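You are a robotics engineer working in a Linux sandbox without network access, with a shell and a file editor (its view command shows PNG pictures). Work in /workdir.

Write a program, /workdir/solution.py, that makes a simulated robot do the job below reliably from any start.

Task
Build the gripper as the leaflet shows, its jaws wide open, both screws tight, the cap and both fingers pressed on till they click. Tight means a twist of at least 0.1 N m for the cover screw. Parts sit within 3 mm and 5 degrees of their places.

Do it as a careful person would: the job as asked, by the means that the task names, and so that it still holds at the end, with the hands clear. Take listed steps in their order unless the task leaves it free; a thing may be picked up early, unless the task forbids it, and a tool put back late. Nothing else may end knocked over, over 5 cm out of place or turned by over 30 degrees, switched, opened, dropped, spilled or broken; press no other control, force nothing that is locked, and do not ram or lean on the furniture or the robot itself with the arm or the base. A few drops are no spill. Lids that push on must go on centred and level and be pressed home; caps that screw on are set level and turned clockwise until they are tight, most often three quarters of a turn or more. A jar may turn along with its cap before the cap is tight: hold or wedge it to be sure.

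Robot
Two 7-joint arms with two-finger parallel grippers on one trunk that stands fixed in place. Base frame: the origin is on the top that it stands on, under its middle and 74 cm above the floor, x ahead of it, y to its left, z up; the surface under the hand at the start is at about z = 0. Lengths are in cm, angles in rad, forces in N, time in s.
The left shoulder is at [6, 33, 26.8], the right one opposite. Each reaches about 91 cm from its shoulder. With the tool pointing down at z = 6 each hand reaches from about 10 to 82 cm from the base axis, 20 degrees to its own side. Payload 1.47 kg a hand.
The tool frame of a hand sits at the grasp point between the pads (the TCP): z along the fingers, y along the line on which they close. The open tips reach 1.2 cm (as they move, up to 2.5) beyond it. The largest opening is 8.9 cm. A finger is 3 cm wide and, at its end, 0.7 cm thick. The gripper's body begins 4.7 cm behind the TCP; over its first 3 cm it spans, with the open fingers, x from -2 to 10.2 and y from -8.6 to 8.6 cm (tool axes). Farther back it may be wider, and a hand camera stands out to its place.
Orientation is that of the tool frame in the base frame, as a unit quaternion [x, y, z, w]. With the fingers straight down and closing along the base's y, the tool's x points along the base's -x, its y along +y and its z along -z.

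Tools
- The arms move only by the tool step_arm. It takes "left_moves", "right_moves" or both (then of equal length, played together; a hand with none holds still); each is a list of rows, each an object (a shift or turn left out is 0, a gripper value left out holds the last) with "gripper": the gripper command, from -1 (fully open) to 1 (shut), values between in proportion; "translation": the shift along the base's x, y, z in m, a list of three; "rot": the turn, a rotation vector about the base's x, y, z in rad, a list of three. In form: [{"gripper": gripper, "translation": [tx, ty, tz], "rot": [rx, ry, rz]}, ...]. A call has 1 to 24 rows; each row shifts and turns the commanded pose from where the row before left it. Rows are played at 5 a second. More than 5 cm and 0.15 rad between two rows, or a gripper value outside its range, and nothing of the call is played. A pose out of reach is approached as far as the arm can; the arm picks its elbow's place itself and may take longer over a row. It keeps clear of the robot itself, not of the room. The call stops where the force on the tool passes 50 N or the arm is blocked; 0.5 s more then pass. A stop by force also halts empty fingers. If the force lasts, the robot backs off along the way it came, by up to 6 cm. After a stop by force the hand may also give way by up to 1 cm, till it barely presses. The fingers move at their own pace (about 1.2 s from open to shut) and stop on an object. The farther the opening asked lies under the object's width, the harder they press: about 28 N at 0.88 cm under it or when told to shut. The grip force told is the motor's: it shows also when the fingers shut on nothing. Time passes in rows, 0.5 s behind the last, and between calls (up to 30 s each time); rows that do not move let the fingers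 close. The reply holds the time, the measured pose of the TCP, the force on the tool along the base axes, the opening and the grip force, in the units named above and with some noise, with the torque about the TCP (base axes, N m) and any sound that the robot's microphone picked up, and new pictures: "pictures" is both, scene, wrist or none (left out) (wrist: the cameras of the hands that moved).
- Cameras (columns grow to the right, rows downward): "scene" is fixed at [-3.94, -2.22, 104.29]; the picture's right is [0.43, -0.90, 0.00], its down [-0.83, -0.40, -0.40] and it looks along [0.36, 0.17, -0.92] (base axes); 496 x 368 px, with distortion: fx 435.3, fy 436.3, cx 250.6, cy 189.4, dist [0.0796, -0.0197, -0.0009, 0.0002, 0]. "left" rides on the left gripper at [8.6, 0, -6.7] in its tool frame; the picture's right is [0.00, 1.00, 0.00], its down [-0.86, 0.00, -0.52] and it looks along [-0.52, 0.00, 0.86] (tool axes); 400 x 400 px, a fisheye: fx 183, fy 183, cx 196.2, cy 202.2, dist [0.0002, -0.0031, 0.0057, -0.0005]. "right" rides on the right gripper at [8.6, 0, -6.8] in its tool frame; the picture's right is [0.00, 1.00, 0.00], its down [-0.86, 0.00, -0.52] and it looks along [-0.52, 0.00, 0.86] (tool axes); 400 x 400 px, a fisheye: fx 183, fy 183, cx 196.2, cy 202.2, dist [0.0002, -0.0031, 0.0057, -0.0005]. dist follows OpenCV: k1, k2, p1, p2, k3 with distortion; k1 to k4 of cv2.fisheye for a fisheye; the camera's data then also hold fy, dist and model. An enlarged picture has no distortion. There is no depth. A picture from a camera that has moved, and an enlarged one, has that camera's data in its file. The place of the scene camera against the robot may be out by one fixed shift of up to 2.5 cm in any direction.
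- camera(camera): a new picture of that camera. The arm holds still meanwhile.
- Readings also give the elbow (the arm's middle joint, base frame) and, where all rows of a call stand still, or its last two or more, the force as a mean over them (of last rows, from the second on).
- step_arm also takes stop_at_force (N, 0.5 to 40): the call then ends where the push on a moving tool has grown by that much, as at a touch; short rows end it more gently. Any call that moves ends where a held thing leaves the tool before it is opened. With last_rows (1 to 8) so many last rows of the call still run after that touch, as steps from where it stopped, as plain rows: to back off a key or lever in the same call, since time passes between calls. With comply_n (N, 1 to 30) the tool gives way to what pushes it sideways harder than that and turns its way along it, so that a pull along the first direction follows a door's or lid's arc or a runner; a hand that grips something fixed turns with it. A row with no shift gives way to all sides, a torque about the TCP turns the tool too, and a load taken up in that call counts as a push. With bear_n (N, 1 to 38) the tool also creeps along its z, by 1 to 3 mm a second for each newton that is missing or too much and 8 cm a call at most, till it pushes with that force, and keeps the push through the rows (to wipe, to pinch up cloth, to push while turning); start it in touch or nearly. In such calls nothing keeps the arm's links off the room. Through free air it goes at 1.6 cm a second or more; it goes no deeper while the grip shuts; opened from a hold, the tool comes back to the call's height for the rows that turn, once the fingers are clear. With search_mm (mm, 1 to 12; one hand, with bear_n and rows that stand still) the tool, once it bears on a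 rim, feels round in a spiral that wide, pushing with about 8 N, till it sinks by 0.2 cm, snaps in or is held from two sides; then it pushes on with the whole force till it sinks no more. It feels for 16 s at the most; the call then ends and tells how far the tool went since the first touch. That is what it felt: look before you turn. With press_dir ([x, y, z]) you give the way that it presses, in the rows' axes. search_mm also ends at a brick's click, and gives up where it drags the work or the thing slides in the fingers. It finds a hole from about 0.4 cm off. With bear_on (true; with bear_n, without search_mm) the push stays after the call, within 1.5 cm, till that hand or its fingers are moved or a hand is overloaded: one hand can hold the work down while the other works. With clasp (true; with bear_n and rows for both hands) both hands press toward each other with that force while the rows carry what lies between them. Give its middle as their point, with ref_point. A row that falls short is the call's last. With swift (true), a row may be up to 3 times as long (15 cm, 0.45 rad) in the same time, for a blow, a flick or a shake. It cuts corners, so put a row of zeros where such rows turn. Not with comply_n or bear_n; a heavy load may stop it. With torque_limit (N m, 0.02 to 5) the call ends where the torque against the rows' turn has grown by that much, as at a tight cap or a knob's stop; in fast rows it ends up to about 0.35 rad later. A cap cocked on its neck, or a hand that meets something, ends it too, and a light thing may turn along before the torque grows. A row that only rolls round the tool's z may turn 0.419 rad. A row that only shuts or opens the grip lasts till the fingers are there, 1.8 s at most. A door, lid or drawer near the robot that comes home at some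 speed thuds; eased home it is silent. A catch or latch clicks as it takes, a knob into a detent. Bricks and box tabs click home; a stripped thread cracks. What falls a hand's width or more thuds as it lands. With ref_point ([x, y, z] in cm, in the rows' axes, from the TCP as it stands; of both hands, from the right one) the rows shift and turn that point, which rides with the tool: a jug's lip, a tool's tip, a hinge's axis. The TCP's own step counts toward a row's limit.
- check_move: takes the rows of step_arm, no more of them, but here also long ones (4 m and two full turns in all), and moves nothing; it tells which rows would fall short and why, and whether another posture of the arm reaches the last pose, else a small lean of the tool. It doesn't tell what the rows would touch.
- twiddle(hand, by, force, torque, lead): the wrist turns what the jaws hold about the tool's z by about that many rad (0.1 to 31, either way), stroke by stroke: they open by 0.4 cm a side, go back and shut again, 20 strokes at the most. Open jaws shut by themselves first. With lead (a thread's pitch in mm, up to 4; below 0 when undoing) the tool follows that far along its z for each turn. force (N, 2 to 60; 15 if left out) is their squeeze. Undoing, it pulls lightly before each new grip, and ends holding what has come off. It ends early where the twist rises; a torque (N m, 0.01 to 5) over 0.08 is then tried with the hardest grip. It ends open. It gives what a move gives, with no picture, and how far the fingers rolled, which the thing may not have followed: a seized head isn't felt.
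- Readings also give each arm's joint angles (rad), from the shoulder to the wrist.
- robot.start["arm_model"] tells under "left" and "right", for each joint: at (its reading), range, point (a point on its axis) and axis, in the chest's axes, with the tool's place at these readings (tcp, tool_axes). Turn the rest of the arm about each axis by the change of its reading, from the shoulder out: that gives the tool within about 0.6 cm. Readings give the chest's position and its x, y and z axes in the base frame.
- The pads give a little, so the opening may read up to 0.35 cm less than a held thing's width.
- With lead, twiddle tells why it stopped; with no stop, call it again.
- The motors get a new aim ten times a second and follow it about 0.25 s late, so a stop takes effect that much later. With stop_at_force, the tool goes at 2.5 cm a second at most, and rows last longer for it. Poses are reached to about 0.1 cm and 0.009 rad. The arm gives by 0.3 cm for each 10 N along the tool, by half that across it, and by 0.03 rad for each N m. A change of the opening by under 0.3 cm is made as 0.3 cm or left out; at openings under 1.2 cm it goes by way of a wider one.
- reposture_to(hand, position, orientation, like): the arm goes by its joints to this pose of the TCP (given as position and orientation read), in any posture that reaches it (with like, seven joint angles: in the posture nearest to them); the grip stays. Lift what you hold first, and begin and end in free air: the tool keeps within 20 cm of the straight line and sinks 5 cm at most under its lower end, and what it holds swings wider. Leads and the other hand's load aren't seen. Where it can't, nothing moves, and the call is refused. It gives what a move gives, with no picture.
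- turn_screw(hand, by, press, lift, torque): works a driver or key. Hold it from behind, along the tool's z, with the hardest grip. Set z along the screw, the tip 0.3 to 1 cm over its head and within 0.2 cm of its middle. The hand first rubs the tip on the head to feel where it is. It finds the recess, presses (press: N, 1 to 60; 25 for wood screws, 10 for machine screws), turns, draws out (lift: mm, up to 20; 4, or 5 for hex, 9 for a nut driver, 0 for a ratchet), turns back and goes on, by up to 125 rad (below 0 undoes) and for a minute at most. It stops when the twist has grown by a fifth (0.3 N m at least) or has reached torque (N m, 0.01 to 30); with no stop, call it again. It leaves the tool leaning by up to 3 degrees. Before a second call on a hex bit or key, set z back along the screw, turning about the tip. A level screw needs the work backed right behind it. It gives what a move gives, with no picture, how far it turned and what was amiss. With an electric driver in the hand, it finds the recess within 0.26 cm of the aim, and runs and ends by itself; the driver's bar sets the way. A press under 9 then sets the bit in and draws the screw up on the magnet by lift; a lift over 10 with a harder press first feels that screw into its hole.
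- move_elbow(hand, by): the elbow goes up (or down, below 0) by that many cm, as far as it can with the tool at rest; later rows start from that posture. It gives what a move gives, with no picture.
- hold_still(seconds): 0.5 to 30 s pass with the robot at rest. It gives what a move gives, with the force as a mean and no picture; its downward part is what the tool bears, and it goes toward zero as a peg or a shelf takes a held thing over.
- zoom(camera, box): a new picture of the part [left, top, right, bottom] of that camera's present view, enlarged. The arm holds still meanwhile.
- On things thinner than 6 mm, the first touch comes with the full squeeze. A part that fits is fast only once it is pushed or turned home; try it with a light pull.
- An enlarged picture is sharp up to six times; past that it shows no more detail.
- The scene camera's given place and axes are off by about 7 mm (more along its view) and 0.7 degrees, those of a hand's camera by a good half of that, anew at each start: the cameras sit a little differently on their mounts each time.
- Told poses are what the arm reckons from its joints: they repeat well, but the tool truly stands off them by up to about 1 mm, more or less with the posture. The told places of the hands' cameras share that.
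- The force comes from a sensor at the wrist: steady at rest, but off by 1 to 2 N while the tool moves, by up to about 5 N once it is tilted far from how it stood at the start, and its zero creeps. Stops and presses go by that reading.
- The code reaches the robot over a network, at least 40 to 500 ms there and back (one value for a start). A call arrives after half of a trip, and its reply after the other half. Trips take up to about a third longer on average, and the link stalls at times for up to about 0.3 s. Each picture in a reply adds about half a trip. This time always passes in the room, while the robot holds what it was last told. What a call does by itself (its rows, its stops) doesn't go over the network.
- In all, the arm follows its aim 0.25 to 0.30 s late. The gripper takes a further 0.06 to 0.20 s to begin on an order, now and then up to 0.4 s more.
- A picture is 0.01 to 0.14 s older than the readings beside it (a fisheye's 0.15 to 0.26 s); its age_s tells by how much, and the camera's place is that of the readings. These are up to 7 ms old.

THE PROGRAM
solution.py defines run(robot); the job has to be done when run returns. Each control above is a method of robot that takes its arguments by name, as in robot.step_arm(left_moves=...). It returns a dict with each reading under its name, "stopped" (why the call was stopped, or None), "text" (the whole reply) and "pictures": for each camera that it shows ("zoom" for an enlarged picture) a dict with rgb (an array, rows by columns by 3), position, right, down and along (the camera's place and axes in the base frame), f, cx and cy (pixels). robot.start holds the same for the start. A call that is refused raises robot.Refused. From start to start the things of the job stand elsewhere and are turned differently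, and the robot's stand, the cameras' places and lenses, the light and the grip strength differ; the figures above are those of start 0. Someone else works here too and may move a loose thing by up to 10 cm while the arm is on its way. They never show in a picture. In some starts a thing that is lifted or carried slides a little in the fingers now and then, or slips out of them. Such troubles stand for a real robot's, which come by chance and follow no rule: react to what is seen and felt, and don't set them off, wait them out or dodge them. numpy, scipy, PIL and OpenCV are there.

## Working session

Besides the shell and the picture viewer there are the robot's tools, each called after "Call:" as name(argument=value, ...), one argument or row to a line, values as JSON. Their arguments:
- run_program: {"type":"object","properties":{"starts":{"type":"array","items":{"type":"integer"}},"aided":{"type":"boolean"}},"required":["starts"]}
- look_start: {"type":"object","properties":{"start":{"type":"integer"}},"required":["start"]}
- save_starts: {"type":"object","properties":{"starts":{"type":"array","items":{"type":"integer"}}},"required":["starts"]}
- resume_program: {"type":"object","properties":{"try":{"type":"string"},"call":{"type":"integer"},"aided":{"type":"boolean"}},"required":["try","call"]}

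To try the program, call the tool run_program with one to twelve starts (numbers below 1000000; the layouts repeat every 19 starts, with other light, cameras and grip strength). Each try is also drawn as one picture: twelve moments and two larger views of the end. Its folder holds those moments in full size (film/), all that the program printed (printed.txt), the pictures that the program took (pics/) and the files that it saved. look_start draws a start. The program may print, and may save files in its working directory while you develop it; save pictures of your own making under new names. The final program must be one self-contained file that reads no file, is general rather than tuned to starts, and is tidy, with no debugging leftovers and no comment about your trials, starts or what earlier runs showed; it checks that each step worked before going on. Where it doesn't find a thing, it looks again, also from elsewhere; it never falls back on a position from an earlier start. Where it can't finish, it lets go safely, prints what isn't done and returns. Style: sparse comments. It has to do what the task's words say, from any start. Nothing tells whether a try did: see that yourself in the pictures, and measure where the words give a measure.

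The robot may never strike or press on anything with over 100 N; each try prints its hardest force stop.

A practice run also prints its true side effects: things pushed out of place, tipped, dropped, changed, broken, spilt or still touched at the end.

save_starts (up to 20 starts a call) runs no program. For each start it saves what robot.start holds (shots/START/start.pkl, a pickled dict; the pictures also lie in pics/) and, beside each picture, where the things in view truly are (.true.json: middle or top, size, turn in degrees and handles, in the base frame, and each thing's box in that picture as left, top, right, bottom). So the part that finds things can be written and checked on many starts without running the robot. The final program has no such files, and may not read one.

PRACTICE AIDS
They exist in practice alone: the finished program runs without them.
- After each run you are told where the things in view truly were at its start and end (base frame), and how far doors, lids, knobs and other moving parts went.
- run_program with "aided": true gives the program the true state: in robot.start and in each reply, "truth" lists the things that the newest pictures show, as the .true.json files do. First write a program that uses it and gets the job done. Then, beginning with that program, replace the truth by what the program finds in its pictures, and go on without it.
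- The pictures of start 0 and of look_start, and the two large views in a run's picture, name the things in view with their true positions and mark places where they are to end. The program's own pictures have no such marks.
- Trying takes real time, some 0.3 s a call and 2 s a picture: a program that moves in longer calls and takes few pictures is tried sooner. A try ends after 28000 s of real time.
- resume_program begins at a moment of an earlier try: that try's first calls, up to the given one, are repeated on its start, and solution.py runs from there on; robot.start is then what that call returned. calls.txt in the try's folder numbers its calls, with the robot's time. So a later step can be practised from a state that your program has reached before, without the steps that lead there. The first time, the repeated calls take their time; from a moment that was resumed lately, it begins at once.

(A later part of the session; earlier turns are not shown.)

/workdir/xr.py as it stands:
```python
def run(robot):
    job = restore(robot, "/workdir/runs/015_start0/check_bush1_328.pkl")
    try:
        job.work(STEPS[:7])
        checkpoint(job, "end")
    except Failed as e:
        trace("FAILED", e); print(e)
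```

```bash
cd /workdir && ls && wc -l src/*.py && cat build.sh res.sh tr.sh ed.py
```

```text
__pycache__
build.sh
dev.py
ed.py
fits.py
lib0.py
mont.py
mt.py
off.py
pics
rect.py
res.sh
runs
shapes_dev.py
shots
solution.py
src
src_bak1
src_bak2
start0
t1.py
t2.py
t3.py
t4.py
t5.py
t6.py
t7.py
t8.py
tr.sh
v
x1.py
x2.py
x3.py
xr.py
    88 src/a_geom.py
   108 src/b_shape.py
   138 src/c_parts.py
   285 src/d_vision.py
   350 src/e_motion.py
   399 src/f_scene.py
   177 src/g_grasp.py
   236 src/h_handle.py
   322 src/i_job.py
    27 src/j_run.py
    55 src/y_debug.py
  2185 total
#!/bin/bash
# build.sh [extra test file]
cd /workdir; cat src/*.py $1 > solution.py; python3 -m py_compile solution.py
#!/bin/bash
# res.sh RUN checkpoint [python statement] : builds a solution.py that resumes there
cd /workdir
cat > xr.py <<F
def run(robot):
    job = restore(robot, "/workdir/runs/$1/check_$2.pkl")
    try:
        ${3:-job.work()}
    except Failed as e:
        trace("FAILED", e); print(e)
    job.withdraw(); checkpoint(job, "end"); print(job.undone())
F
./build.sh xr.py; grep "checkpoint $2" runs/$1/trace.txt | tail -1
#!/bin/bash
grep -v " travel \|candidate\| big " /workdir/runs/$1/trace.txt | cut -c1-${W:-210}
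def sub(f,a,b,n=1):
    f='/workdir/src/'+f; s=open(f).read(); assert a in s,(f,a); open(f,'w').write(s.replace(a,b,n))
def between(f,a,b,new):
    f='/workdir/src/'+f; s=open(f).read(); i=s.index(a); j=s.index(b,i) if b else len(s); open(f,'w').write(s[:i]+new+s[j:])
```

```bash
cd /workdir && cat src/a_geom.py src/b_shape.py src/c_parts.py
```

```text
"""Builds the leaflet's rack-and-pinion gripper with two arms. Lengths are in cm."""
import collections
import copy
import itertools

import cv2
import numpy as np
from numpy.linalg import inv, norm
from scipy.spatial import ConvexHull
from scipy.spatial.transform import Rotation

PI = np.pi
X, Y, Z = np.eye(3)
HANDS = ("left", "right")


class Failed(Exception):
    """A step that did not work."""


class Refusal(Failed):
    """A call that the robot would not play."""


def other(hand):
    return HANDS[hand == "left"]


# ---------------------------------------------------------------- poses

def pose(at=(0, 0, 0), rot=None):
    T = np.eye(4)
    T[:3, 3] = at
    if rot is not None:
        T[:3, :3] = rot
    return T


def shift(x=0.0, y=0.0, z=0.0):
    return pose((x, y, z))


def turn(axis, angle=1.0):
    return pose(rot=Rotation.from_rotvec(np.multiply(axis, angle)).as_matrix())


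def carry(T, points):
    return np.asarray(points, float) @ T[:3, :3].T + T[:3, 3]


def unit(v):
    return v / (norm(v, axis=-1, keepdims=True) + 1e-12)


def gap_between(A, B):
    """Shift and rotation vector, in the outer frame, that take pose A to pose B."""
    return np.r_[B[:3, 3] - A[:3, 3], Rotation.from_matrix(B[:3, :3] @ A[:3, :3].T).as_rotvec()]


def nudged(T, d):
    return pose(T[:3, 3] + d[:3], turn(d[3:])[:3, :3] @ T[:3, :3])


def heading(v):
    return np.arctan2(v[1], v[0])


def angle_between(a, b):
    return np.arccos(np.clip(unit(a) @ unit(b), -1, 1))


def wrap(angle, period=2 * PI):
    return (angle + period / 2) % period - period / 2


def swung(T, axis, to):
    """T, turned about its origin by the least angle that lays its own axis along 'to'."""
    now = T[:3, :3] @ axis
    hinge = np.cross(now, to)
    if norm(hinge) < 1e-6:
        hinge = np.cross(now, (0, 1, 0) if abs(now[1]) < 0.9 else (1, 0, 0))
    return nudged(T, np.r_[0, 0, 0, unit(hinge) * angle_between(now, to)])


def tool_down(yaw=0.0, pitch=0.0):
    """Fingers down; a positive pitch lifts the camera's side."""
    return turn(Z, yaw) @ turn(Y, PI + pitch)


# ---------------------------------------------------------------- shapes

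def rect(x0, x1, y0, y1):
    return [(x0, y0), (x1, y0), (x1, y1), (x0, y1)]


def prism(outline, z0, z1, cut=False, edges="bst"):
    """'edges' names those that show: bottom, sides, top."""
    return dict(outline=np.array(outline, float), z=(z0, z1), cut=cut, edges=edges)


def rod(r, z0, z1, at=(0, 0), cut=False, edges="bst"):
    """With two radii, a cone."""
    a, radii = np.arange(48) * PI / 24, np.broadcast_to(r, 2)
    return dict(prism(np.c_[np.cos(a), np.sin(a)] * radii.min() + at, z0, z1, cut, edges), r=radii, at=np.array(at, float))


class Shape:
    """A stack of prisms and rods, with sample points along its edges."""

    def __init__(self, solids, spacing, cell=0.01):
        self.solids, self.spacing, self.cell = solids, spacing, cell
        corners = np.vstack([np.c_[s["outline"], np.full(len(s["outline"]), z)]
                             for s in solids if not s["cut"] for z in s["z"]])
        self.hull = corners[ConvexHull(corners).vertices]
        self.levels = np.unique([s["z"] for s in solids])
        self.low, self.high = corners.min(0), corners.max(0)
        self.middle = (self.low + self.high) / 2
        self.radius = norm(self.hull - self.middle, axis=1).max()
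        self.layers = self._raster()
        self.points, self.tangents = self._edges()
        self.sketches = {}

    def _raster(self):
        size = np.ceil((self.high - self.low)[:2] / self.cell).astype(int) + 3
        layers = np.zeros((len(self.levels) + 1, size[1], size[0]), np.uint8)
        for layer, z in zip(layers[1:], (self.levels[1:] + self.levels[:-1]) / 2):
            for s in self.solids:
                if s["z"][0] < z < s["z"][1]:
                    pixels = np.round(((s["outline"] - self.low[:2]) / self.cell + 1) * 16).astype(np.int32)
                    cv2.fillPoly(layer, [pixels], int(not s["cut"]), shift=4)
            layer[:] = cv2.erode(layer, np.ones((3, 3), np.uint8))
        return layers

    def _along(self, a, b):
        n = max(1, int(norm(b - a) / self.spacing + 0.37))
        return a + (b - a) * ((np.arange(n) + 0.5) / n)[:, None], np.tile(unit(b - a), (n, 1))

    def _edges(self):
        runs = []
        for s in self.solids:
            for z, name, r in zip(s["z"], "bt", s.get("r", (0, 0))):
                if name not in s["edges"]:
                    continue
                if r:
                    a = np.linspace(0, 2 * PI, max(12, int(2 * PI * r / self.spacing)), endpoint=False)
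                    out = np.c_[np.cos(a), np.sin(a), 0 * a]
                    runs.append((out * r + np.r_[s["at"], z], np.cross(Z, out)))
                else:
                    ring = np.c_[s["outline"], np.full(len(s["outline"]), z)]
                    runs += [self._along(a, b) for a, b in zip(ring, np.roll(ring, -1, 0))]
            if "s" in s["edges"] and "r" not in s:
                runs += [self._along(np.r_[c, s["z"][0]], np.r_[c, s["z"][1]]) for c in s["outline"]]
        return tuple(np.vstack(part) for part in zip(*runs))

    def edges_from(self, eye):
        """The edge points that this eye sees, with their tangents."""
        runs = [(self.points, self.tangents)]
        for s in self.solids:
            if "r" in s and "s" in s["edges"] and not s["cut"]:
                (r0, r1), (z0, z1), away = s["r"], s["z"], eye[:2] - s["at"]
                cosine = (r0 + (r1 - r0) * (eye[2] - z0) / (z1 - z0)) / (norm(away) + 1e-9)
                for a in heading(away) + np.arccos(cosine) * np.array(SIDES) if abs(cosine) < 1 else ():
                    out = np.array([np.cos(a), np.sin(a)])
                    runs.append(self._along(np.r_[s["at"] + r0 * out, z0], np.r_[s["at"] + r1 * out, z1]))
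        points, tangents = (np.vstack(part) for part in zip(*runs))
        seen = ~self.hides(points, eye) & (np.abs((tangents * unit(points - eye)).sum(1)) < 0.95)
        return points[seen], tangents[seen]

    def sketch(self, eye):
        """A few of the edge points seen from about that way, and the length of edge that each stands for."""
        key = tuple(np.round(unit(eye - self.middle) * 5))
        if key not in self.sketches:
            points, tangents = self.edges_from(self.middle + unit(np.array(key)) * 40)
            shown = np.sqrt(1 - (tangents @ unit(np.array(key))) ** 2).cumsum()
            picked = np.searchsorted(shown, (np.arange(70) + 0.5) * shown[-1] / 70)
            self.sketches[key] = points[picked], tangents[picked], shown[-1] * self.spacing / 70
        return self.sketches[key]

    def inside(self, points):
        cells = ((points[..., :2] - self.low[:2]) / self.cell + 1.5).astype(np.int32)
        return self.layers[np.searchsorted(self.levels, points[..., 2]),
                           cells[..., 1].clip(0, self.layers.shape[1] - 1),
                           cells[..., 0].clip(0, self.layers.shape[2] - 1)] > 0

    def hides(self, points, eye, samples=40):
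        """Which points this shape hides from the eye, all in its own frame."""
        way = unit(eye - points) + 1e-9
        a, b = (self.low - points) / way, (self.high - points) / way
        near = np.maximum(np.minimum(a, b).max(1), 5 * self.cell)
        far = np.minimum(np.maximum(a, b).min(1), norm(eye - points, axis=1))
        hit = far > near
        if hit.any():
            t = near[hit, None] + (far - near)[hit, None] * np.linspace(0.02, 1, samples) ** 1.5
            hit[hit] = self.inside(points[hit, None] + way[hit, None] * t[..., None]).any(1)
        return hit


# ---------------------------------------------------------------- the things

BOARD_TOP, FLOOR, RIM, LID = 0.9, 4.98, 6.0, 6.8   # heights: a board; the body's pocket, rim and cover
POST, HOLE = 4.34, 6.0                             # how far out the open jaws' posts and the screws stand
SIDES = (-1, 1)


def body_solids():
    solids = [rod(4.75, 0, 1.0, edges="t"), rod(2.3, 1.0, 3.7, edges=""), prism(rect(-6.8, 6.8, -2.9, 2.9), 3.7, RIM),
              prism(rect(-5.24, 5.24, -2.455, 2.455), FLOOR, RIM, cut=True, edges="t"),
              rod(0.3, FLOOR, 8.7, edges="st"), rod(0.2, 8.7, 8.8, edges="t")]
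    for s in SIDES:
        solids += [rod(0.335, FLOOR, RIM, (s * HOLE, 0), cut=True, edges="t"),
                   rod(0.25, RIM, 6.62, (s * 6.0, s * 1.9), edges="st"), rod(0.15, 6.62, 6.72, (s * 6.0, s * 1.9), edges="t")]
    return solids


def cover_solids():
    solids = [prism(rect(-6.8, 6.8, -2.9, 2.9), 0, 0.8), rod(0.925, 0, 0.8, cut=True)]
    for s in SIDES:
        solids += [prism(rect(s * 2.69, s * 4.975, -0.57, 0.57), 0, 0.8, cut=True),
                   rod(0.335, 0, 0.8, (s * HOLE, 0), cut=True), rod(0.275, 0, 0.8, (s * 6.0, s * 1.9), cut=True)]
    return solids


def slide_solids():
    teeth = [(x + dx, y) for x in 1.61 + 0.785 * np.arange(5, -1, -1)
             for dx, y in ((0.275, -1.55), (0.083, -1.02), (-0.083, -1.02), (-0.275, -1.55))]
    outline = [(-0.8, -2.35), (5.9, -2.35), (5.9, -1.55), *teeth, (0.8, -1.55), (0.8, 2.35), (-0.8, 2.35)]
    bulk = [prism(rect(-0.8, 0.8, -2.35, 2.35), 0, 0.98, edges=""), prism(rect(0.8, 5.9, -2.35, -1.02), 0, 0.98, edges="")]
    return [prism(outline, 0, 0.98), prism(rect(-0.5, 0.5, -0.5, 0.5), 0.98, 3.3),
            prism(rect(-0.42, 0.42, -0.42, 0.42), 3.3, 3.4, edges="t")], bulk


def pinion_solids():
    tooth = np.array([(0.915, -0.154), (1.22, -0.168), (1.47, -0.06), (1.47, 0.06), (1.22, 0.168), (0.915, 0.154)])
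    outline = np.vstack([tooth @ turn(Z, PI / 2 + k * PI / 5)[:2, :2].T for k in range(10)])
    return [prism(outline, 0, 0.95), rod(0.6, 0.95, 2.6), rod(0.35, 0, 2.6, cut=True)], [rod(1.47, 0, 0.95)]


def driver_solids(edged):
    profile = [(0, 0.07), (0.2, 0.19), (0.5, 0.27), (1.45, 0.29), (10.25, 0.29), (10.26, 0.8), (10.38, 1.08), (10.6, 1.25),
               (11, 1.33), (12.3, 1.23), (12.9, 1.25), (13.5, 1.37), (14.3, 1.5), (15.4, 1.58), (19.3, 1.6), (20, 1.45),
               (20.5, 1.1), (20.8, 0.5)]
    return [rod((r0, r1), z0, z1, edges="" if z0 > edged else "bs" if z0 in (0, 1.45, 10.26, 12.9, 19.3) else "s")
            for (z0, r0), (z1, r1) in zip(profile, profile[1:])]


def board_solids(fitted):
    solids = [prism(rect(-12, 12, -13, 13), 0, BOARD_TOP, edges="t"), prism(rect(-4.5, 4.5, -12.9, -11.85), 0, BOARD_TOP, edges="t")]
    if fitted:
        solids += [rod(0.7, BOARD_TOP, 1.9, (8.5, y), edges="t") for y in (-2.5, -8)]
        solids += [prism(rect(-10, 10, y - 0.2, y + 0.2), BOARD_TOP, 1.2, edges="t") for y in (5.5, 9.5)]
    return solids


class Kind:
    """A sort of thing: its shape, the ways it lies (which of its directions is down), and its symmetry about z."""

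    def __init__(self, name, count, colour, solids, spacing, downs, period=2 * PI, cell=0.01, flips=()):
        solids, bulk = solids if isinstance(solids, tuple) else (solids, solids[:1])
        self.name, self.count, self.colour, self.period = name, count, colour, period
        self.shape, self.bulk = Shape(solids, spacing, cell), bulk + solids[1:]
        self.held = self.shape
        self.downs, self.flips = unit(np.array(downs, float)), [np.eye(4), *flips]

    def lying(self, down, yaw=0.0):
        """The pose on the table, with the middle over the origin."""
        T = turn(Z, yaw) @ swung(np.eye(4), down, -Z)
        return shift(*-carry(T, self.shape.middle)[:2], -carry(T, self.shape.hull)[:, 2].min()) @ T

    def poses(self, step, downs=None):
        found = []
        for down in self.downs if downs is None else downs:
            period = self.period if abs(down[2]) > 0.999 else 2 * PI
            first = self.lying(down)
            found += [turn(Z, yaw) @ first for yaw in np.linspace(0, period, max(1, round(period / step)), endpoint=False)]
        return found

    def any_poses(self, step):
        downs = [(np.sin(tilt) * np.cos(a), np.sin(tilt) * np.sin(a), -np.cos(tilt))
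                 for tilt in np.linspace(0, PI, round(PI / step) + 1)
                 for a in np.linspace(0, self.period, max(1, round(self.period * np.sin(tilt) / step)), endpoint=False)]
        return self.poses(step, np.array(downs))

    def settled(self, T):
        """T made exact, if it is close to a way in which the thing lies on the flat; else None."""
        for down, U in itertools.product(self.downs, self.twins(T)):
            if angle_between(U[:3, :3] @ down, -Z) < 0.08:
                return swung(U @ pose(self.shape.middle), down, -Z) @ pose(-self.shape.middle)
        return None

    def twins(self, T):
        """The poses that look like T; a round thing's first has its x downward."""
        if self.period:
            return [T @ turn(Z, a) @ flip for a in np.arange(0, 2 * PI - 0.01, self.period) for flip in self.flips]
        return [T @ turn(Z, heading(-T[2]) + a) for a in np.arange(24) * PI / 12]

    def twin(self, T, near):
        """Of the poses that look like T, the one most like 'near'."""
        T = max((T @ flip for flip in self.flips), key=lambda U: U[:3, 2] @ near[:3, 2])
        R = T[:3, :3].T @ near[:3, :3]
        angle = np.arctan2(R[1, 0] - R[0, 1], R[0, 0] + R[1, 1])
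        return T @ turn(Z, angle - wrap(angle, self.period) if self.period else angle)


# Colours: hue and its spread in degrees, then the ranges of saturation and brightness.
RED, YELLOW, BLUE = (0, 18, 0.45, 1, 25, 255), (44, 18, 0.62, 1, 35, 255), (220, 25, 0.5, 1, 30, 255)
DARK, PALE, GREY = (0, 180, 0, 0.5, 0, 95), (0, 180, 0, 0.33, 55, 255), (0, 180, 0, 0.36, 20, 255)
ANY = (0, 180, 0, 1, 0, 255)

BODY = Kind("body", 1, DARK, body_solids(), 0.15, [-Z], PI, 0.02)
COVER = Kind("cover", 1, BLUE, cover_solids(), 0.15, [-Z], PI, 0.02)
SLIDE = Kind("slide", 2, PALE, slide_solids(), 0.1, [-Z])
PINION = Kind("pinion", 1, YELLOW, pinion_solids(), 0.1, [-Z], PI / 5)
SCREW = Kind("screw", 2, GREY, [rod(0.2, 0, 0.12, edges="b"), rod(0.287, 0.12, 1.19, edges="s"), rod(0.545, 1.19, 1.52),
                          rod(0.43, 1.52, 1.6, edges="t")], 0.05, [(1, 0, -0.24), Z], 0)
BUSH = Kind("bush", 1, DARK, [rod(0.89, 0, 0.75), rod(1.2, 0.75, 1.55), rod(0.68, 0, 1.55, cut=True)], 0.1, [-Z, Z, X], 0)
CAP = Kind("cap", 1, YELLOW, [rod(1.1, 0, 0.94), rod(1.1, 0.94, 1.31, edges="st"), rod(0.95, 1.31, 1.45, edges="t"),
                      rod(0.33, 0, 0.9, cut=True, edges="b")], 0.1, [-Z, Z, X], 0)
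FINGER = Kind("finger", 2, PALE, [
    prism(rect(-1, 1, -1, 1), 0, 1.42), prism(rect(-1, 1, -1, 1), 1.42, 2.41, edges="st"),
    prism(rect(-0.57, 0.57, -0.57, 0.57), 0, 1.42, cut=True, edges="b"),
    prism([(-0.4, -0.9), (1, -0.9), (1, -0.37), (0.366, -0.65), (0.366, 0.65), (1, 0.37), (1, 0.9), (-0.4, 0.9)], 2.41, 4.56)],
    0.1, [-X, X, -Y, Y, -Z])
PAD = Kind("pad", 2, RED, [prism([(0.77, -1.1), (0.77, 1.1), (0, 1.1), (0, 0.32), (-0.635, 0.6), (-0.635, -0.6), (0, -0.32),
                             (0, -1.1)], 0, 3.1)], 0.1, [-Z, X, -X], flips=[shift(z=3.1) @ turn(X, PI)])
DRIVER = Kind("screwdriver", 1, ANY, driver_solids(21), 0.15, [(1, 0, -0.05)], 0, 0.02)
DRIVER.held = Shape(driver_solids(10.3), 0.08, 0.02)   # the handle is not round: only the shaft tells the pose well
BOARD = Kind("jaw board", 1, GREY, board_solids(False), 0.5, [-Z], cell=0.1)
TRAY = Kind("cover board", 1, GREY, board_solids(True), 0.5, [-Z], cell=0.1)
LEAFLET = Kind("leaflet", 1, ANY, [prism(rect(-21, 21, 0, 30.5), -0.3, 0, edges="t")], 0.6, [(0, -0.87, -0.5)], cell=0.1)

PALM = Shape([prism(rect(-2.2, 2.2, -9, 9), -12, -4.4)], 5, 0.2)
JAW = Shape([prism(rect(-1.58, 1.58, -0.04, 0.75), -4, 0.06), prism(rect(-0.85, 0.85, 0, 1.3), -4, -0.75),
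             prism(rect(-1.4, 1.4, -0.1, 2.2), -7.5, -3.7), prism(rect(-1.0, 1.0, 0, 5), -7.5, -4.6)], 5, 0.02)
```

```bash
cd /workdir && cat src/d_vision.py
```

```text
# ---------------------------------------------------------------- pictures and edge fitting

BINS = 12          # directions of edges told apart in a search
CHANCE = 0.33      # the support that an edge needs to count for a pose
SHIFTS = np.array([s for s in itertools.product(np.linspace(-1, 1, 15), repeat=2) if norm(s) < 1.05])


class View:
    """An enlarged picture with its camera; 'mount' is the hand's correction of the told camera pose."""

    def __init__(self, picture, mount):
        self.rgb, self.f = picture["rgb"], picture["f"]
        self.centre, self.half = np.array([picture["cx"], picture["cy"]]), np.array(self.rgb.shape[1::-1]) / 2
        axes = np.c_[picture["right"], picture["down"], picture["along"]]
        self.told = pose(picture["position"], Rotation.from_matrix(axes).as_matrix())
        self.mount, self.drift, self.screens, self.cache, self.spreads = mount, np.zeros(3), [], {}, {}
        self.blank = np.zeros(self.rgb.shape[:2], bool)

    @property
    def camera(self):
        return shift(*self.drift) @ self.told @ self.mount

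    def project(self, points):
        p = carry(inv(self.camera), points)
        return p[..., :2] / np.maximum(p[..., 2:], 0.1) * self.f + self.centre

    def on_plane(self, pixels, z):
        pixels, camera = np.atleast_2d(pixels), self.camera
        way = np.c_[(pixels - self.centre) / self.f, np.ones(len(pixels))] @ camera[:3, :3].T
        return camera[:3, 3] + way * (z - camera[2, 3]) / np.minimum(way[:, 2:], -1e-3)

    def scale_at(self, point):
        """Pixels to the cm."""
        return self.f / max(1.0, carry(inv(self.camera), point)[2])

    @property
    def ground_scale(self):
        return self.scale_at(self.on_plane(self.half, 0)[0])

    def field(self, blur):
        """Colour gradients as a doubled-angle vector (two channels), and the gradient at which an edge counts half."""
        if blur not in self.cache:
            image = cv2.GaussianBlur(self.rgb.astype(np.float32), (0, 0), blur)
            gx = cv2.Sobel(image, cv2.CV_32F, 1, 0, scale=blur / 8)
            gy = cv2.Sobel(image, cv2.CV_32F, 0, 1, scale=blur / 8)
            mean = np.full((1, 3), 1 / 3)
            self.cache[blur] = np.dstack([cv2.transform(gx * gx - gy * gy, mean), cv2.transform(2 * gx * gy, mean),
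                                          1.0 + 0.02 * cv2.transform(image, mean)])
        return self.cache[blur]

    def responses(self, spread):
        """For each direction, how strong an edge lies within 'spread' pixels; stacked, with a blank margin."""
        if spread not in self.spreads:
            a, b, floor = cv2.split(self.field(0.8 if spread < 3 else 1.5))
            power = np.hypot(a, b) + 1e-6
            strength = power / (power + 2 * floor ** 2)
            disc = cv2.getStructuringElement(cv2.MORPH_ELLIPSE, (2 * spread + 1,) * 2)
            layers = []
            for angle in np.arange(BINS) * 2 * PI / BINS:
                match = np.maximum((a * float(np.cos(angle)) + b * float(np.sin(angle))) / power, 0)
                layer = cv2.blur(cv2.dilate(strength * match * match, disc), (spread | 1,) * 2)
                layers.append(np.pad(100 * (layer - CHANCE) * ~self.blank, 1).astype(np.int8))
            self.spreads[spread] = np.array(layers)
        return self.spreads[spread]

    def coloured(self, colour):
        if colour not in self.cache:
            hue, spread, dull, rich, dark, bright = colour
            h, s, v = cv2.split(cv2.cvtColor(cv2.blur(self.rgb, (3, 3)).astype(np.float32), cv2.COLOR_RGB2HSV))
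            self.cache[colour] = (np.abs(wrap(h - hue, 360)) <= spread) & (s >= dull) & (s <= rich) & (v >= dark) & (v <= bright)
        return self.cache[colour]

    def foreign(self):
        """Pixels that stand out from their wider surroundings."""
        if "foreign" not in self.cache:
            ground = cv2.medianBlur(self.rgb, int(6 * self.ground_scale) | 1) + np.float32(15)
            ratio = np.log((cv2.blur(self.rgb, (3, 3)) + np.float32(15)) / ground)
            self.cache["foreign"] = (np.abs(ratio.mean(2)) > 0.17) | (np.ptp(ratio, axis=2) > 0.12)
        return self.cache["foreign"]

    def blot(self, solids, T):
        """Leaves what these solids cover out of all further searches."""
        self.blank = self.blank | grown(self.silhouette(solids, T), 0.35 * self.ground_scale)
        self.spreads = {}

    def busy_spots(self):
        """Pixels where edges of several directions crowd, with how much they do."""
        scale, (a, b, floor) = self.ground_scale, cv2.split(self.field(0.8))
        power = np.hypot(a, b)
        whole, a, b = (cv2.GaussianBlur(c * ~self.blank / (power + 3 * floor ** 2), (0, 0), 0.5 * scale) for c in (power, a, b))
        busy = whole - np.hypot(a, b)
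        peaks = (busy >= cv2.dilate(busy, np.ones((int(1.6 * scale) | 1,) * 2))) & (busy > 0.2)
        return np.argwhere(peaks)[:, ::-1].astype(float), busy[peaks]

    def sample(self, image, pixels):
        flat = pixels.reshape(len(pixels), -1, 2).astype(np.float32)
        found = cv2.remap(image, flat, None, cv2.INTER_LINEAR, borderMode=cv2.BORDER_REPLICATE)
        return found.reshape(pixels.shape[:-1] + image.shape[2:])

    def open_to(self, points, screens=(), margin=4):
        """Which points lie in the picture, hidden neither by the robot nor by the screens."""
        pixels = self.project(points)
        seen = (np.abs(pixels + 0.5 - self.half) < self.half - margin - 0.5).all(1)
        seen[seen] = ~self.blank[tuple(pixels[seen].astype(int).T[::-1])]
        for shape, T in self.screens + list(screens):
            if seen.any():
                back = inv(T)
                seen[seen] = ~shape.hides(carry(back, points[seen]), carry(back, self.camera[:3, 3]))
        return seen

    def normals(self, points, tangents):
        pixels = self.project(points)
        return pixels, unit(self.project(points + 0.01 * tangents) - pixels)[:, ::-1] * (1, -1)

    def nearest_edges(self, pixels, normals, blur, reach):
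        """Offset along each normal to the likeliest picture edge, that edge's strength (0 to 1), and its weight.

        With a wide reach, the points first agree on one shift."""
        step = max(0.5, blur * 0.7)
        count = int(np.ceil(reach * (1.3 if reach > 4 else 1) / step))
        offsets = np.arange(-count - 1, count + 2) * step
        spots = pixels[:, None] + offsets[:, None] * normals[:, None]
        side = normals[:, None, ::-1] * (1.5 * blur, -1.5 * blur)
        field = sum(self.sample(self.field(blur), spots + k * side) for k in (-1, 0, 1)) / 3
        nx, ny = normals.T[..., None]
        power = np.sqrt(np.maximum(field[..., 0] * (nx * nx - ny * ny) + field[..., 1] * 2 * nx * ny, 0))
        left, mid, right, offsets = power[:, :-2], power[:, 1:-1], power[:, 2:], offsets[1:-1]
        strength = mid ** 2 / (mid ** 2 + field[:, 1:-1, 2] ** 2) * ((mid >= left) & (mid > right))
        rows, agreed = np.arange(len(pixels)), np.zeros(len(pixels))
        if reach > 4:
            soft = strength.copy()
            for k in range(1, count // 3 + 1):
                fade = np.exp(-(4.5 * k / count) ** 2)
                soft[:, k:] = np.maximum(soft[:, k:], fade * strength[:, :-k])
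                soft[:, :-k] = np.maximum(soft[:, :-k], fade * strength[:, k:])
            along = reach * SHIFTS @ normals.T
            votes = soft[rows, np.round(along / step).astype(int) + count].sum(1)
            agreed, reach = along[(votes * (1 - 0.1 * (SHIFTS ** 2).sum(1))).argmax()], reach / 2
        best = (strength * np.exp(-((offsets - agreed[:, None]) / reach) ** 2)).argmax(1)
        left, mid, right, strength = (a[rows, best] for a in (left, mid, right, strength))
        miss = offsets[best] + (0.5 * (right - left) / (2 * mid - left - right + 1e-6)).clip(-0.5, 0.5) * step
        return miss, strength, strength / np.sqrt(1 + ((miss - agreed) / (0.35 * reach)) ** 2) / blur

    def silhouette(self, solids, T):
        mask = np.zeros(self.rgb.shape[:2], np.uint8)
        for s in solids:
            corners = carry(T, np.vstack([np.c_[s["outline"], np.full(len(s["outline"]), z)] for z in s["z"]]))
            depth = carry(inv(self.camera), corners)[:, 2] - 1
            if not s["cut"] and depth.max() > 0:
                (a, da), (b, db) = ((corners[side], depth[side, None]) for side in (depth > 0, depth <= 0))
                crossings = (a[:, None] * -db + b * da[:, None]) / (da[:, None] - db)
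                pixels = self.project(np.vstack([a, crossings.reshape(-1, 3)]))
                cv2.fillConvexPoly(mask, cv2.convexHull(pixels.round().astype(np.int32)), 1)
        return mask > 0


class Model:
    """Shapes that move as one, with how far their pose may stray: (shifts, turns) along the axes of 'frame'."""

    def __init__(self, members, T, leeway, frame=None):
        self.members = [(members, np.eye(4))] if isinstance(members, Shape) else members
        self.T = self.prior = T
        axes = np.kron(np.eye(2), np.eye(3) if frame is None else frame[:3, :3])
        self.hold = 3.0 / np.array(leeway)[:, None] * axes.T
        self.share = self.least = self.gain = self.length = 0.0

    def placed(self):
        return [(shape, self.T @ T) for shape, T in self.members]

    def outline(self, view, screens):
        """Visible edge points and tangents in the model's frame, and the length that each stands for."""
        runs, placed = [], self.placed()
        for (shape, own), member in zip(self.members, placed):
            T = member[1]
            points, tangents = shape.edges_from(carry(inv(T), view.camera[:3, 3]))
            seen = view.open_to(carry(T, points), screens + [m for m in placed if m is not member])
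            runs.append((carry(own, points[seen]), tangents[seen] @ own[:3, :3].T, np.full(seen.sum(), shape.spacing)))
        return [np.concatenate(part) for part in zip(*runs)]


def schedule(reach):
    """Blur and reach, from coarse to fine."""
    reaches = np.geomspace(max(reach, 2.5), 2.0, 3 + int(2.2 * np.log2(max(reach, 2.5) / 2)))
    return [(min((0.8, 1.5, 3.0), key=lambda b: abs(b - r / 10)), r) for r in reaches] + [(0.8, 2.0)]


def fit(views, models, slack, screens=(), wobble=0.05, calibrate=False):
    """Draws the models, which may be out by 'slack', onto the pictures' edges, and notes how well they agree.

    Each camera may stand off by 'wobble'; with 'calibrate', their common mount is corrected too."""
    views, n = [copy.copy(v) for v in views], 6 * len(models)
    size, drifts = n + 3 * len(views) + 6, [v.drift for v in views]
    steps = schedule(slack * max(v.scale_at(models[0].T[:3, 3]) for v in views))
    for k, (blur, reach) in enumerate(steps):
        if k in (0, len(steps) // 2 + 1):
            outlines = [[m.outline(v, list(screens) + [p for other in models if other is not m for p in other.placed()])
                         for v in views] for m in models]
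        H, g = np.zeros((size, size)), np.zeros(size)

        def add(columns, A, b):
            H[np.ix_(columns, columns)] += A.T @ A
            g[columns] += A.T @ b

        for i, model in enumerate(models):
            own_columns, found, lengths = 6 * i + np.arange(6), [np.zeros(1)], [np.full(1, 0.01)]
            add(own_columns, model.hold, model.hold @ gap_between(model.T, model.prior))
            for j, (view, (points, tangents, length)) in enumerate(zip(views, outlines[i])):
                if not len(points):
                    continue
                points, camera = carry(model.T, points), view.camera
                pixels, normals = view.normals(points, tangents @ model.T[:3, :3].T)
                miss, strength, weight = view.nearest_edges(pixels, normals, blur, reach)
                p = carry(inv(camera), points)
                slope = np.c_[normals, -(normals * p[:, :2]).sum(1) / p[:, 2]] * (view.f / p[:, 2] * weight)[:, None]
                outer = slope @ camera[:3, :3].T
                add(np.r_[own_columns, n + 3 * j + np.arange(3), size - 6:size],
                    np.c_[outer, np.cross(points - model.T[:3, 3], outer), -outer, -slope, np.cross(slope, p)], miss * weight)
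                found.append(strength * np.exp(-0.125 * miss ** 2))
                lengths.append(length)
            model.least = min([f @ l / l.sum() for f, l in zip(found, lengths) if l.sum() > 1.5], default=0)
            found, lengths = np.concatenate(found), np.concatenate(lengths)
            model.length, model.share = lengths.sum(), found @ lengths / lengths.sum()
            model.gain = (model.share - CHANCE) * model.length
        for j, (view, off) in enumerate(zip(views, np.broadcast_to(wobble, len(views)))):
            add(n + 3 * j + np.arange(3), np.eye(3) * 3 / off, (drifts[j] - view.drift) * 3 / off)
        hold = np.diag(3 / np.array([0.3, 0.3, 0.6, 0.006, 0.006, 0.006]) * (1 if calibrate else 1e4))
        add(np.arange(size - 6, size), hold, hold @ gap_between(views[0].mount, np.eye(4)) * calibrate)
        step = np.linalg.solve(H, g)
        for i, model in enumerate(models):
            model.T = nudged(model.T, step[6 * i:6 * i + 6])
        for j, view in enumerate(views):
            view.drift = view.drift + step[n + 3 * j:n + 3 * j + 3]
        if calibrate:
            views[0].mount[:] = views[0].mount @ nudged(np.eye(4), step[-6:])
    return views


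def search(views, shape, poses, places, grain):
    """Slides each pose over the places; gives the best placing of each with its gain, best first."""
    centre, places = places.mean(0), places.astype(np.float32)
    totals = np.zeros((len(poses), len(places)), np.float32)
    for view in views:
        pixels, back = view.project(places + poses[0][:3, :3] @ shape.middle), inv(view.camera)
        scale = view.ground_scale
        near = np.flatnonzero((np.abs(pixels - view.half) < view.half + scale * shape.radius).all(1))
        if not len(near):
            continue
        layers = view.responses(int(np.clip(round(0.7 * grain * scale), 1, 9)))
        (_, height, width), centre = layers.shape, places[near].mean(0)
        moves = (places[near] @ back[:3, :3].T).astype(np.float32).T[..., None]
        for total, T in zip(totals, poses):
            points, tangents, length = shape.sketch(carry(inv(T), view.camera[:3, 3] - centre))
            points = carry(T, points)
            normals = view.normals(points + centre, tangents @ T[:3, :3].T)[1]
            layer = np.round(heading(normals.T) * BINS / PI).astype(np.int32) % BINS
            x, y, z = moves + carry(back, points).astype(np.float32).T[:, None]
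            z = np.float32(view.f) / np.maximum(z, 1)
            u = (x * z + np.float32(view.centre[0] + 1.5)).clip(0, width - 1).astype(np.int32)
            v = (y * z + np.float32(view.centre[1] + 1.5)).clip(0, height - 1).astype(np.int32)
            total[near] += layers.take((layer * height + v) * width + u).sum(1, dtype=np.int32) * (length / 100)
    return [(totals[i].max(), shift(*places[totals[i].argmax()]) @ poses[i]) for i in np.argsort(-totals.max(1))]


def grid(centre, half, grain, heights=(0.0,)):
    xs, ys = (c + grain * np.arange(-round(h / grain), round(h / grain) + 1) for c, h in zip(centre, np.broadcast_to(half, 2)))
    return np.array(list(itertools.product(xs, ys, heights)))


def grown(mask, pixels):
    return cv2.dilate(mask.astype(np.uint8), cv2.getStructuringElement(cv2.MORPH_ELLIPSE, (int(2 * pixels) | 1,) * 2)) > 0


def tint(views, kind, T, alone=False):
    """How much of what the thing would cover has its colour; if it lies alone, also how well it stands out."""
    counts = np.array([0, 1.0, 0, 1.0])
    for view in views:
        covered, coloured = view.silhouette(kind.bulk, T), view.coloured(kind.colour) & ~view.blank
        if alone:
            ring = grown(covered, 0.9 * view.ground_scale) & ~grown(covered, 0.35 * view.ground_scale) & ~view.blank
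            coloured = coloured & view.foreign()
            counts[2:] += (ring & coloured).sum(), ring.sum()
        counts[:2] += (covered & coloured).sum(), (covered & ~view.blank).sum() + 0.3 * (covered & view.blank).sum()
    return counts[0] / counts[1] - counts[2] / counts[3]
```

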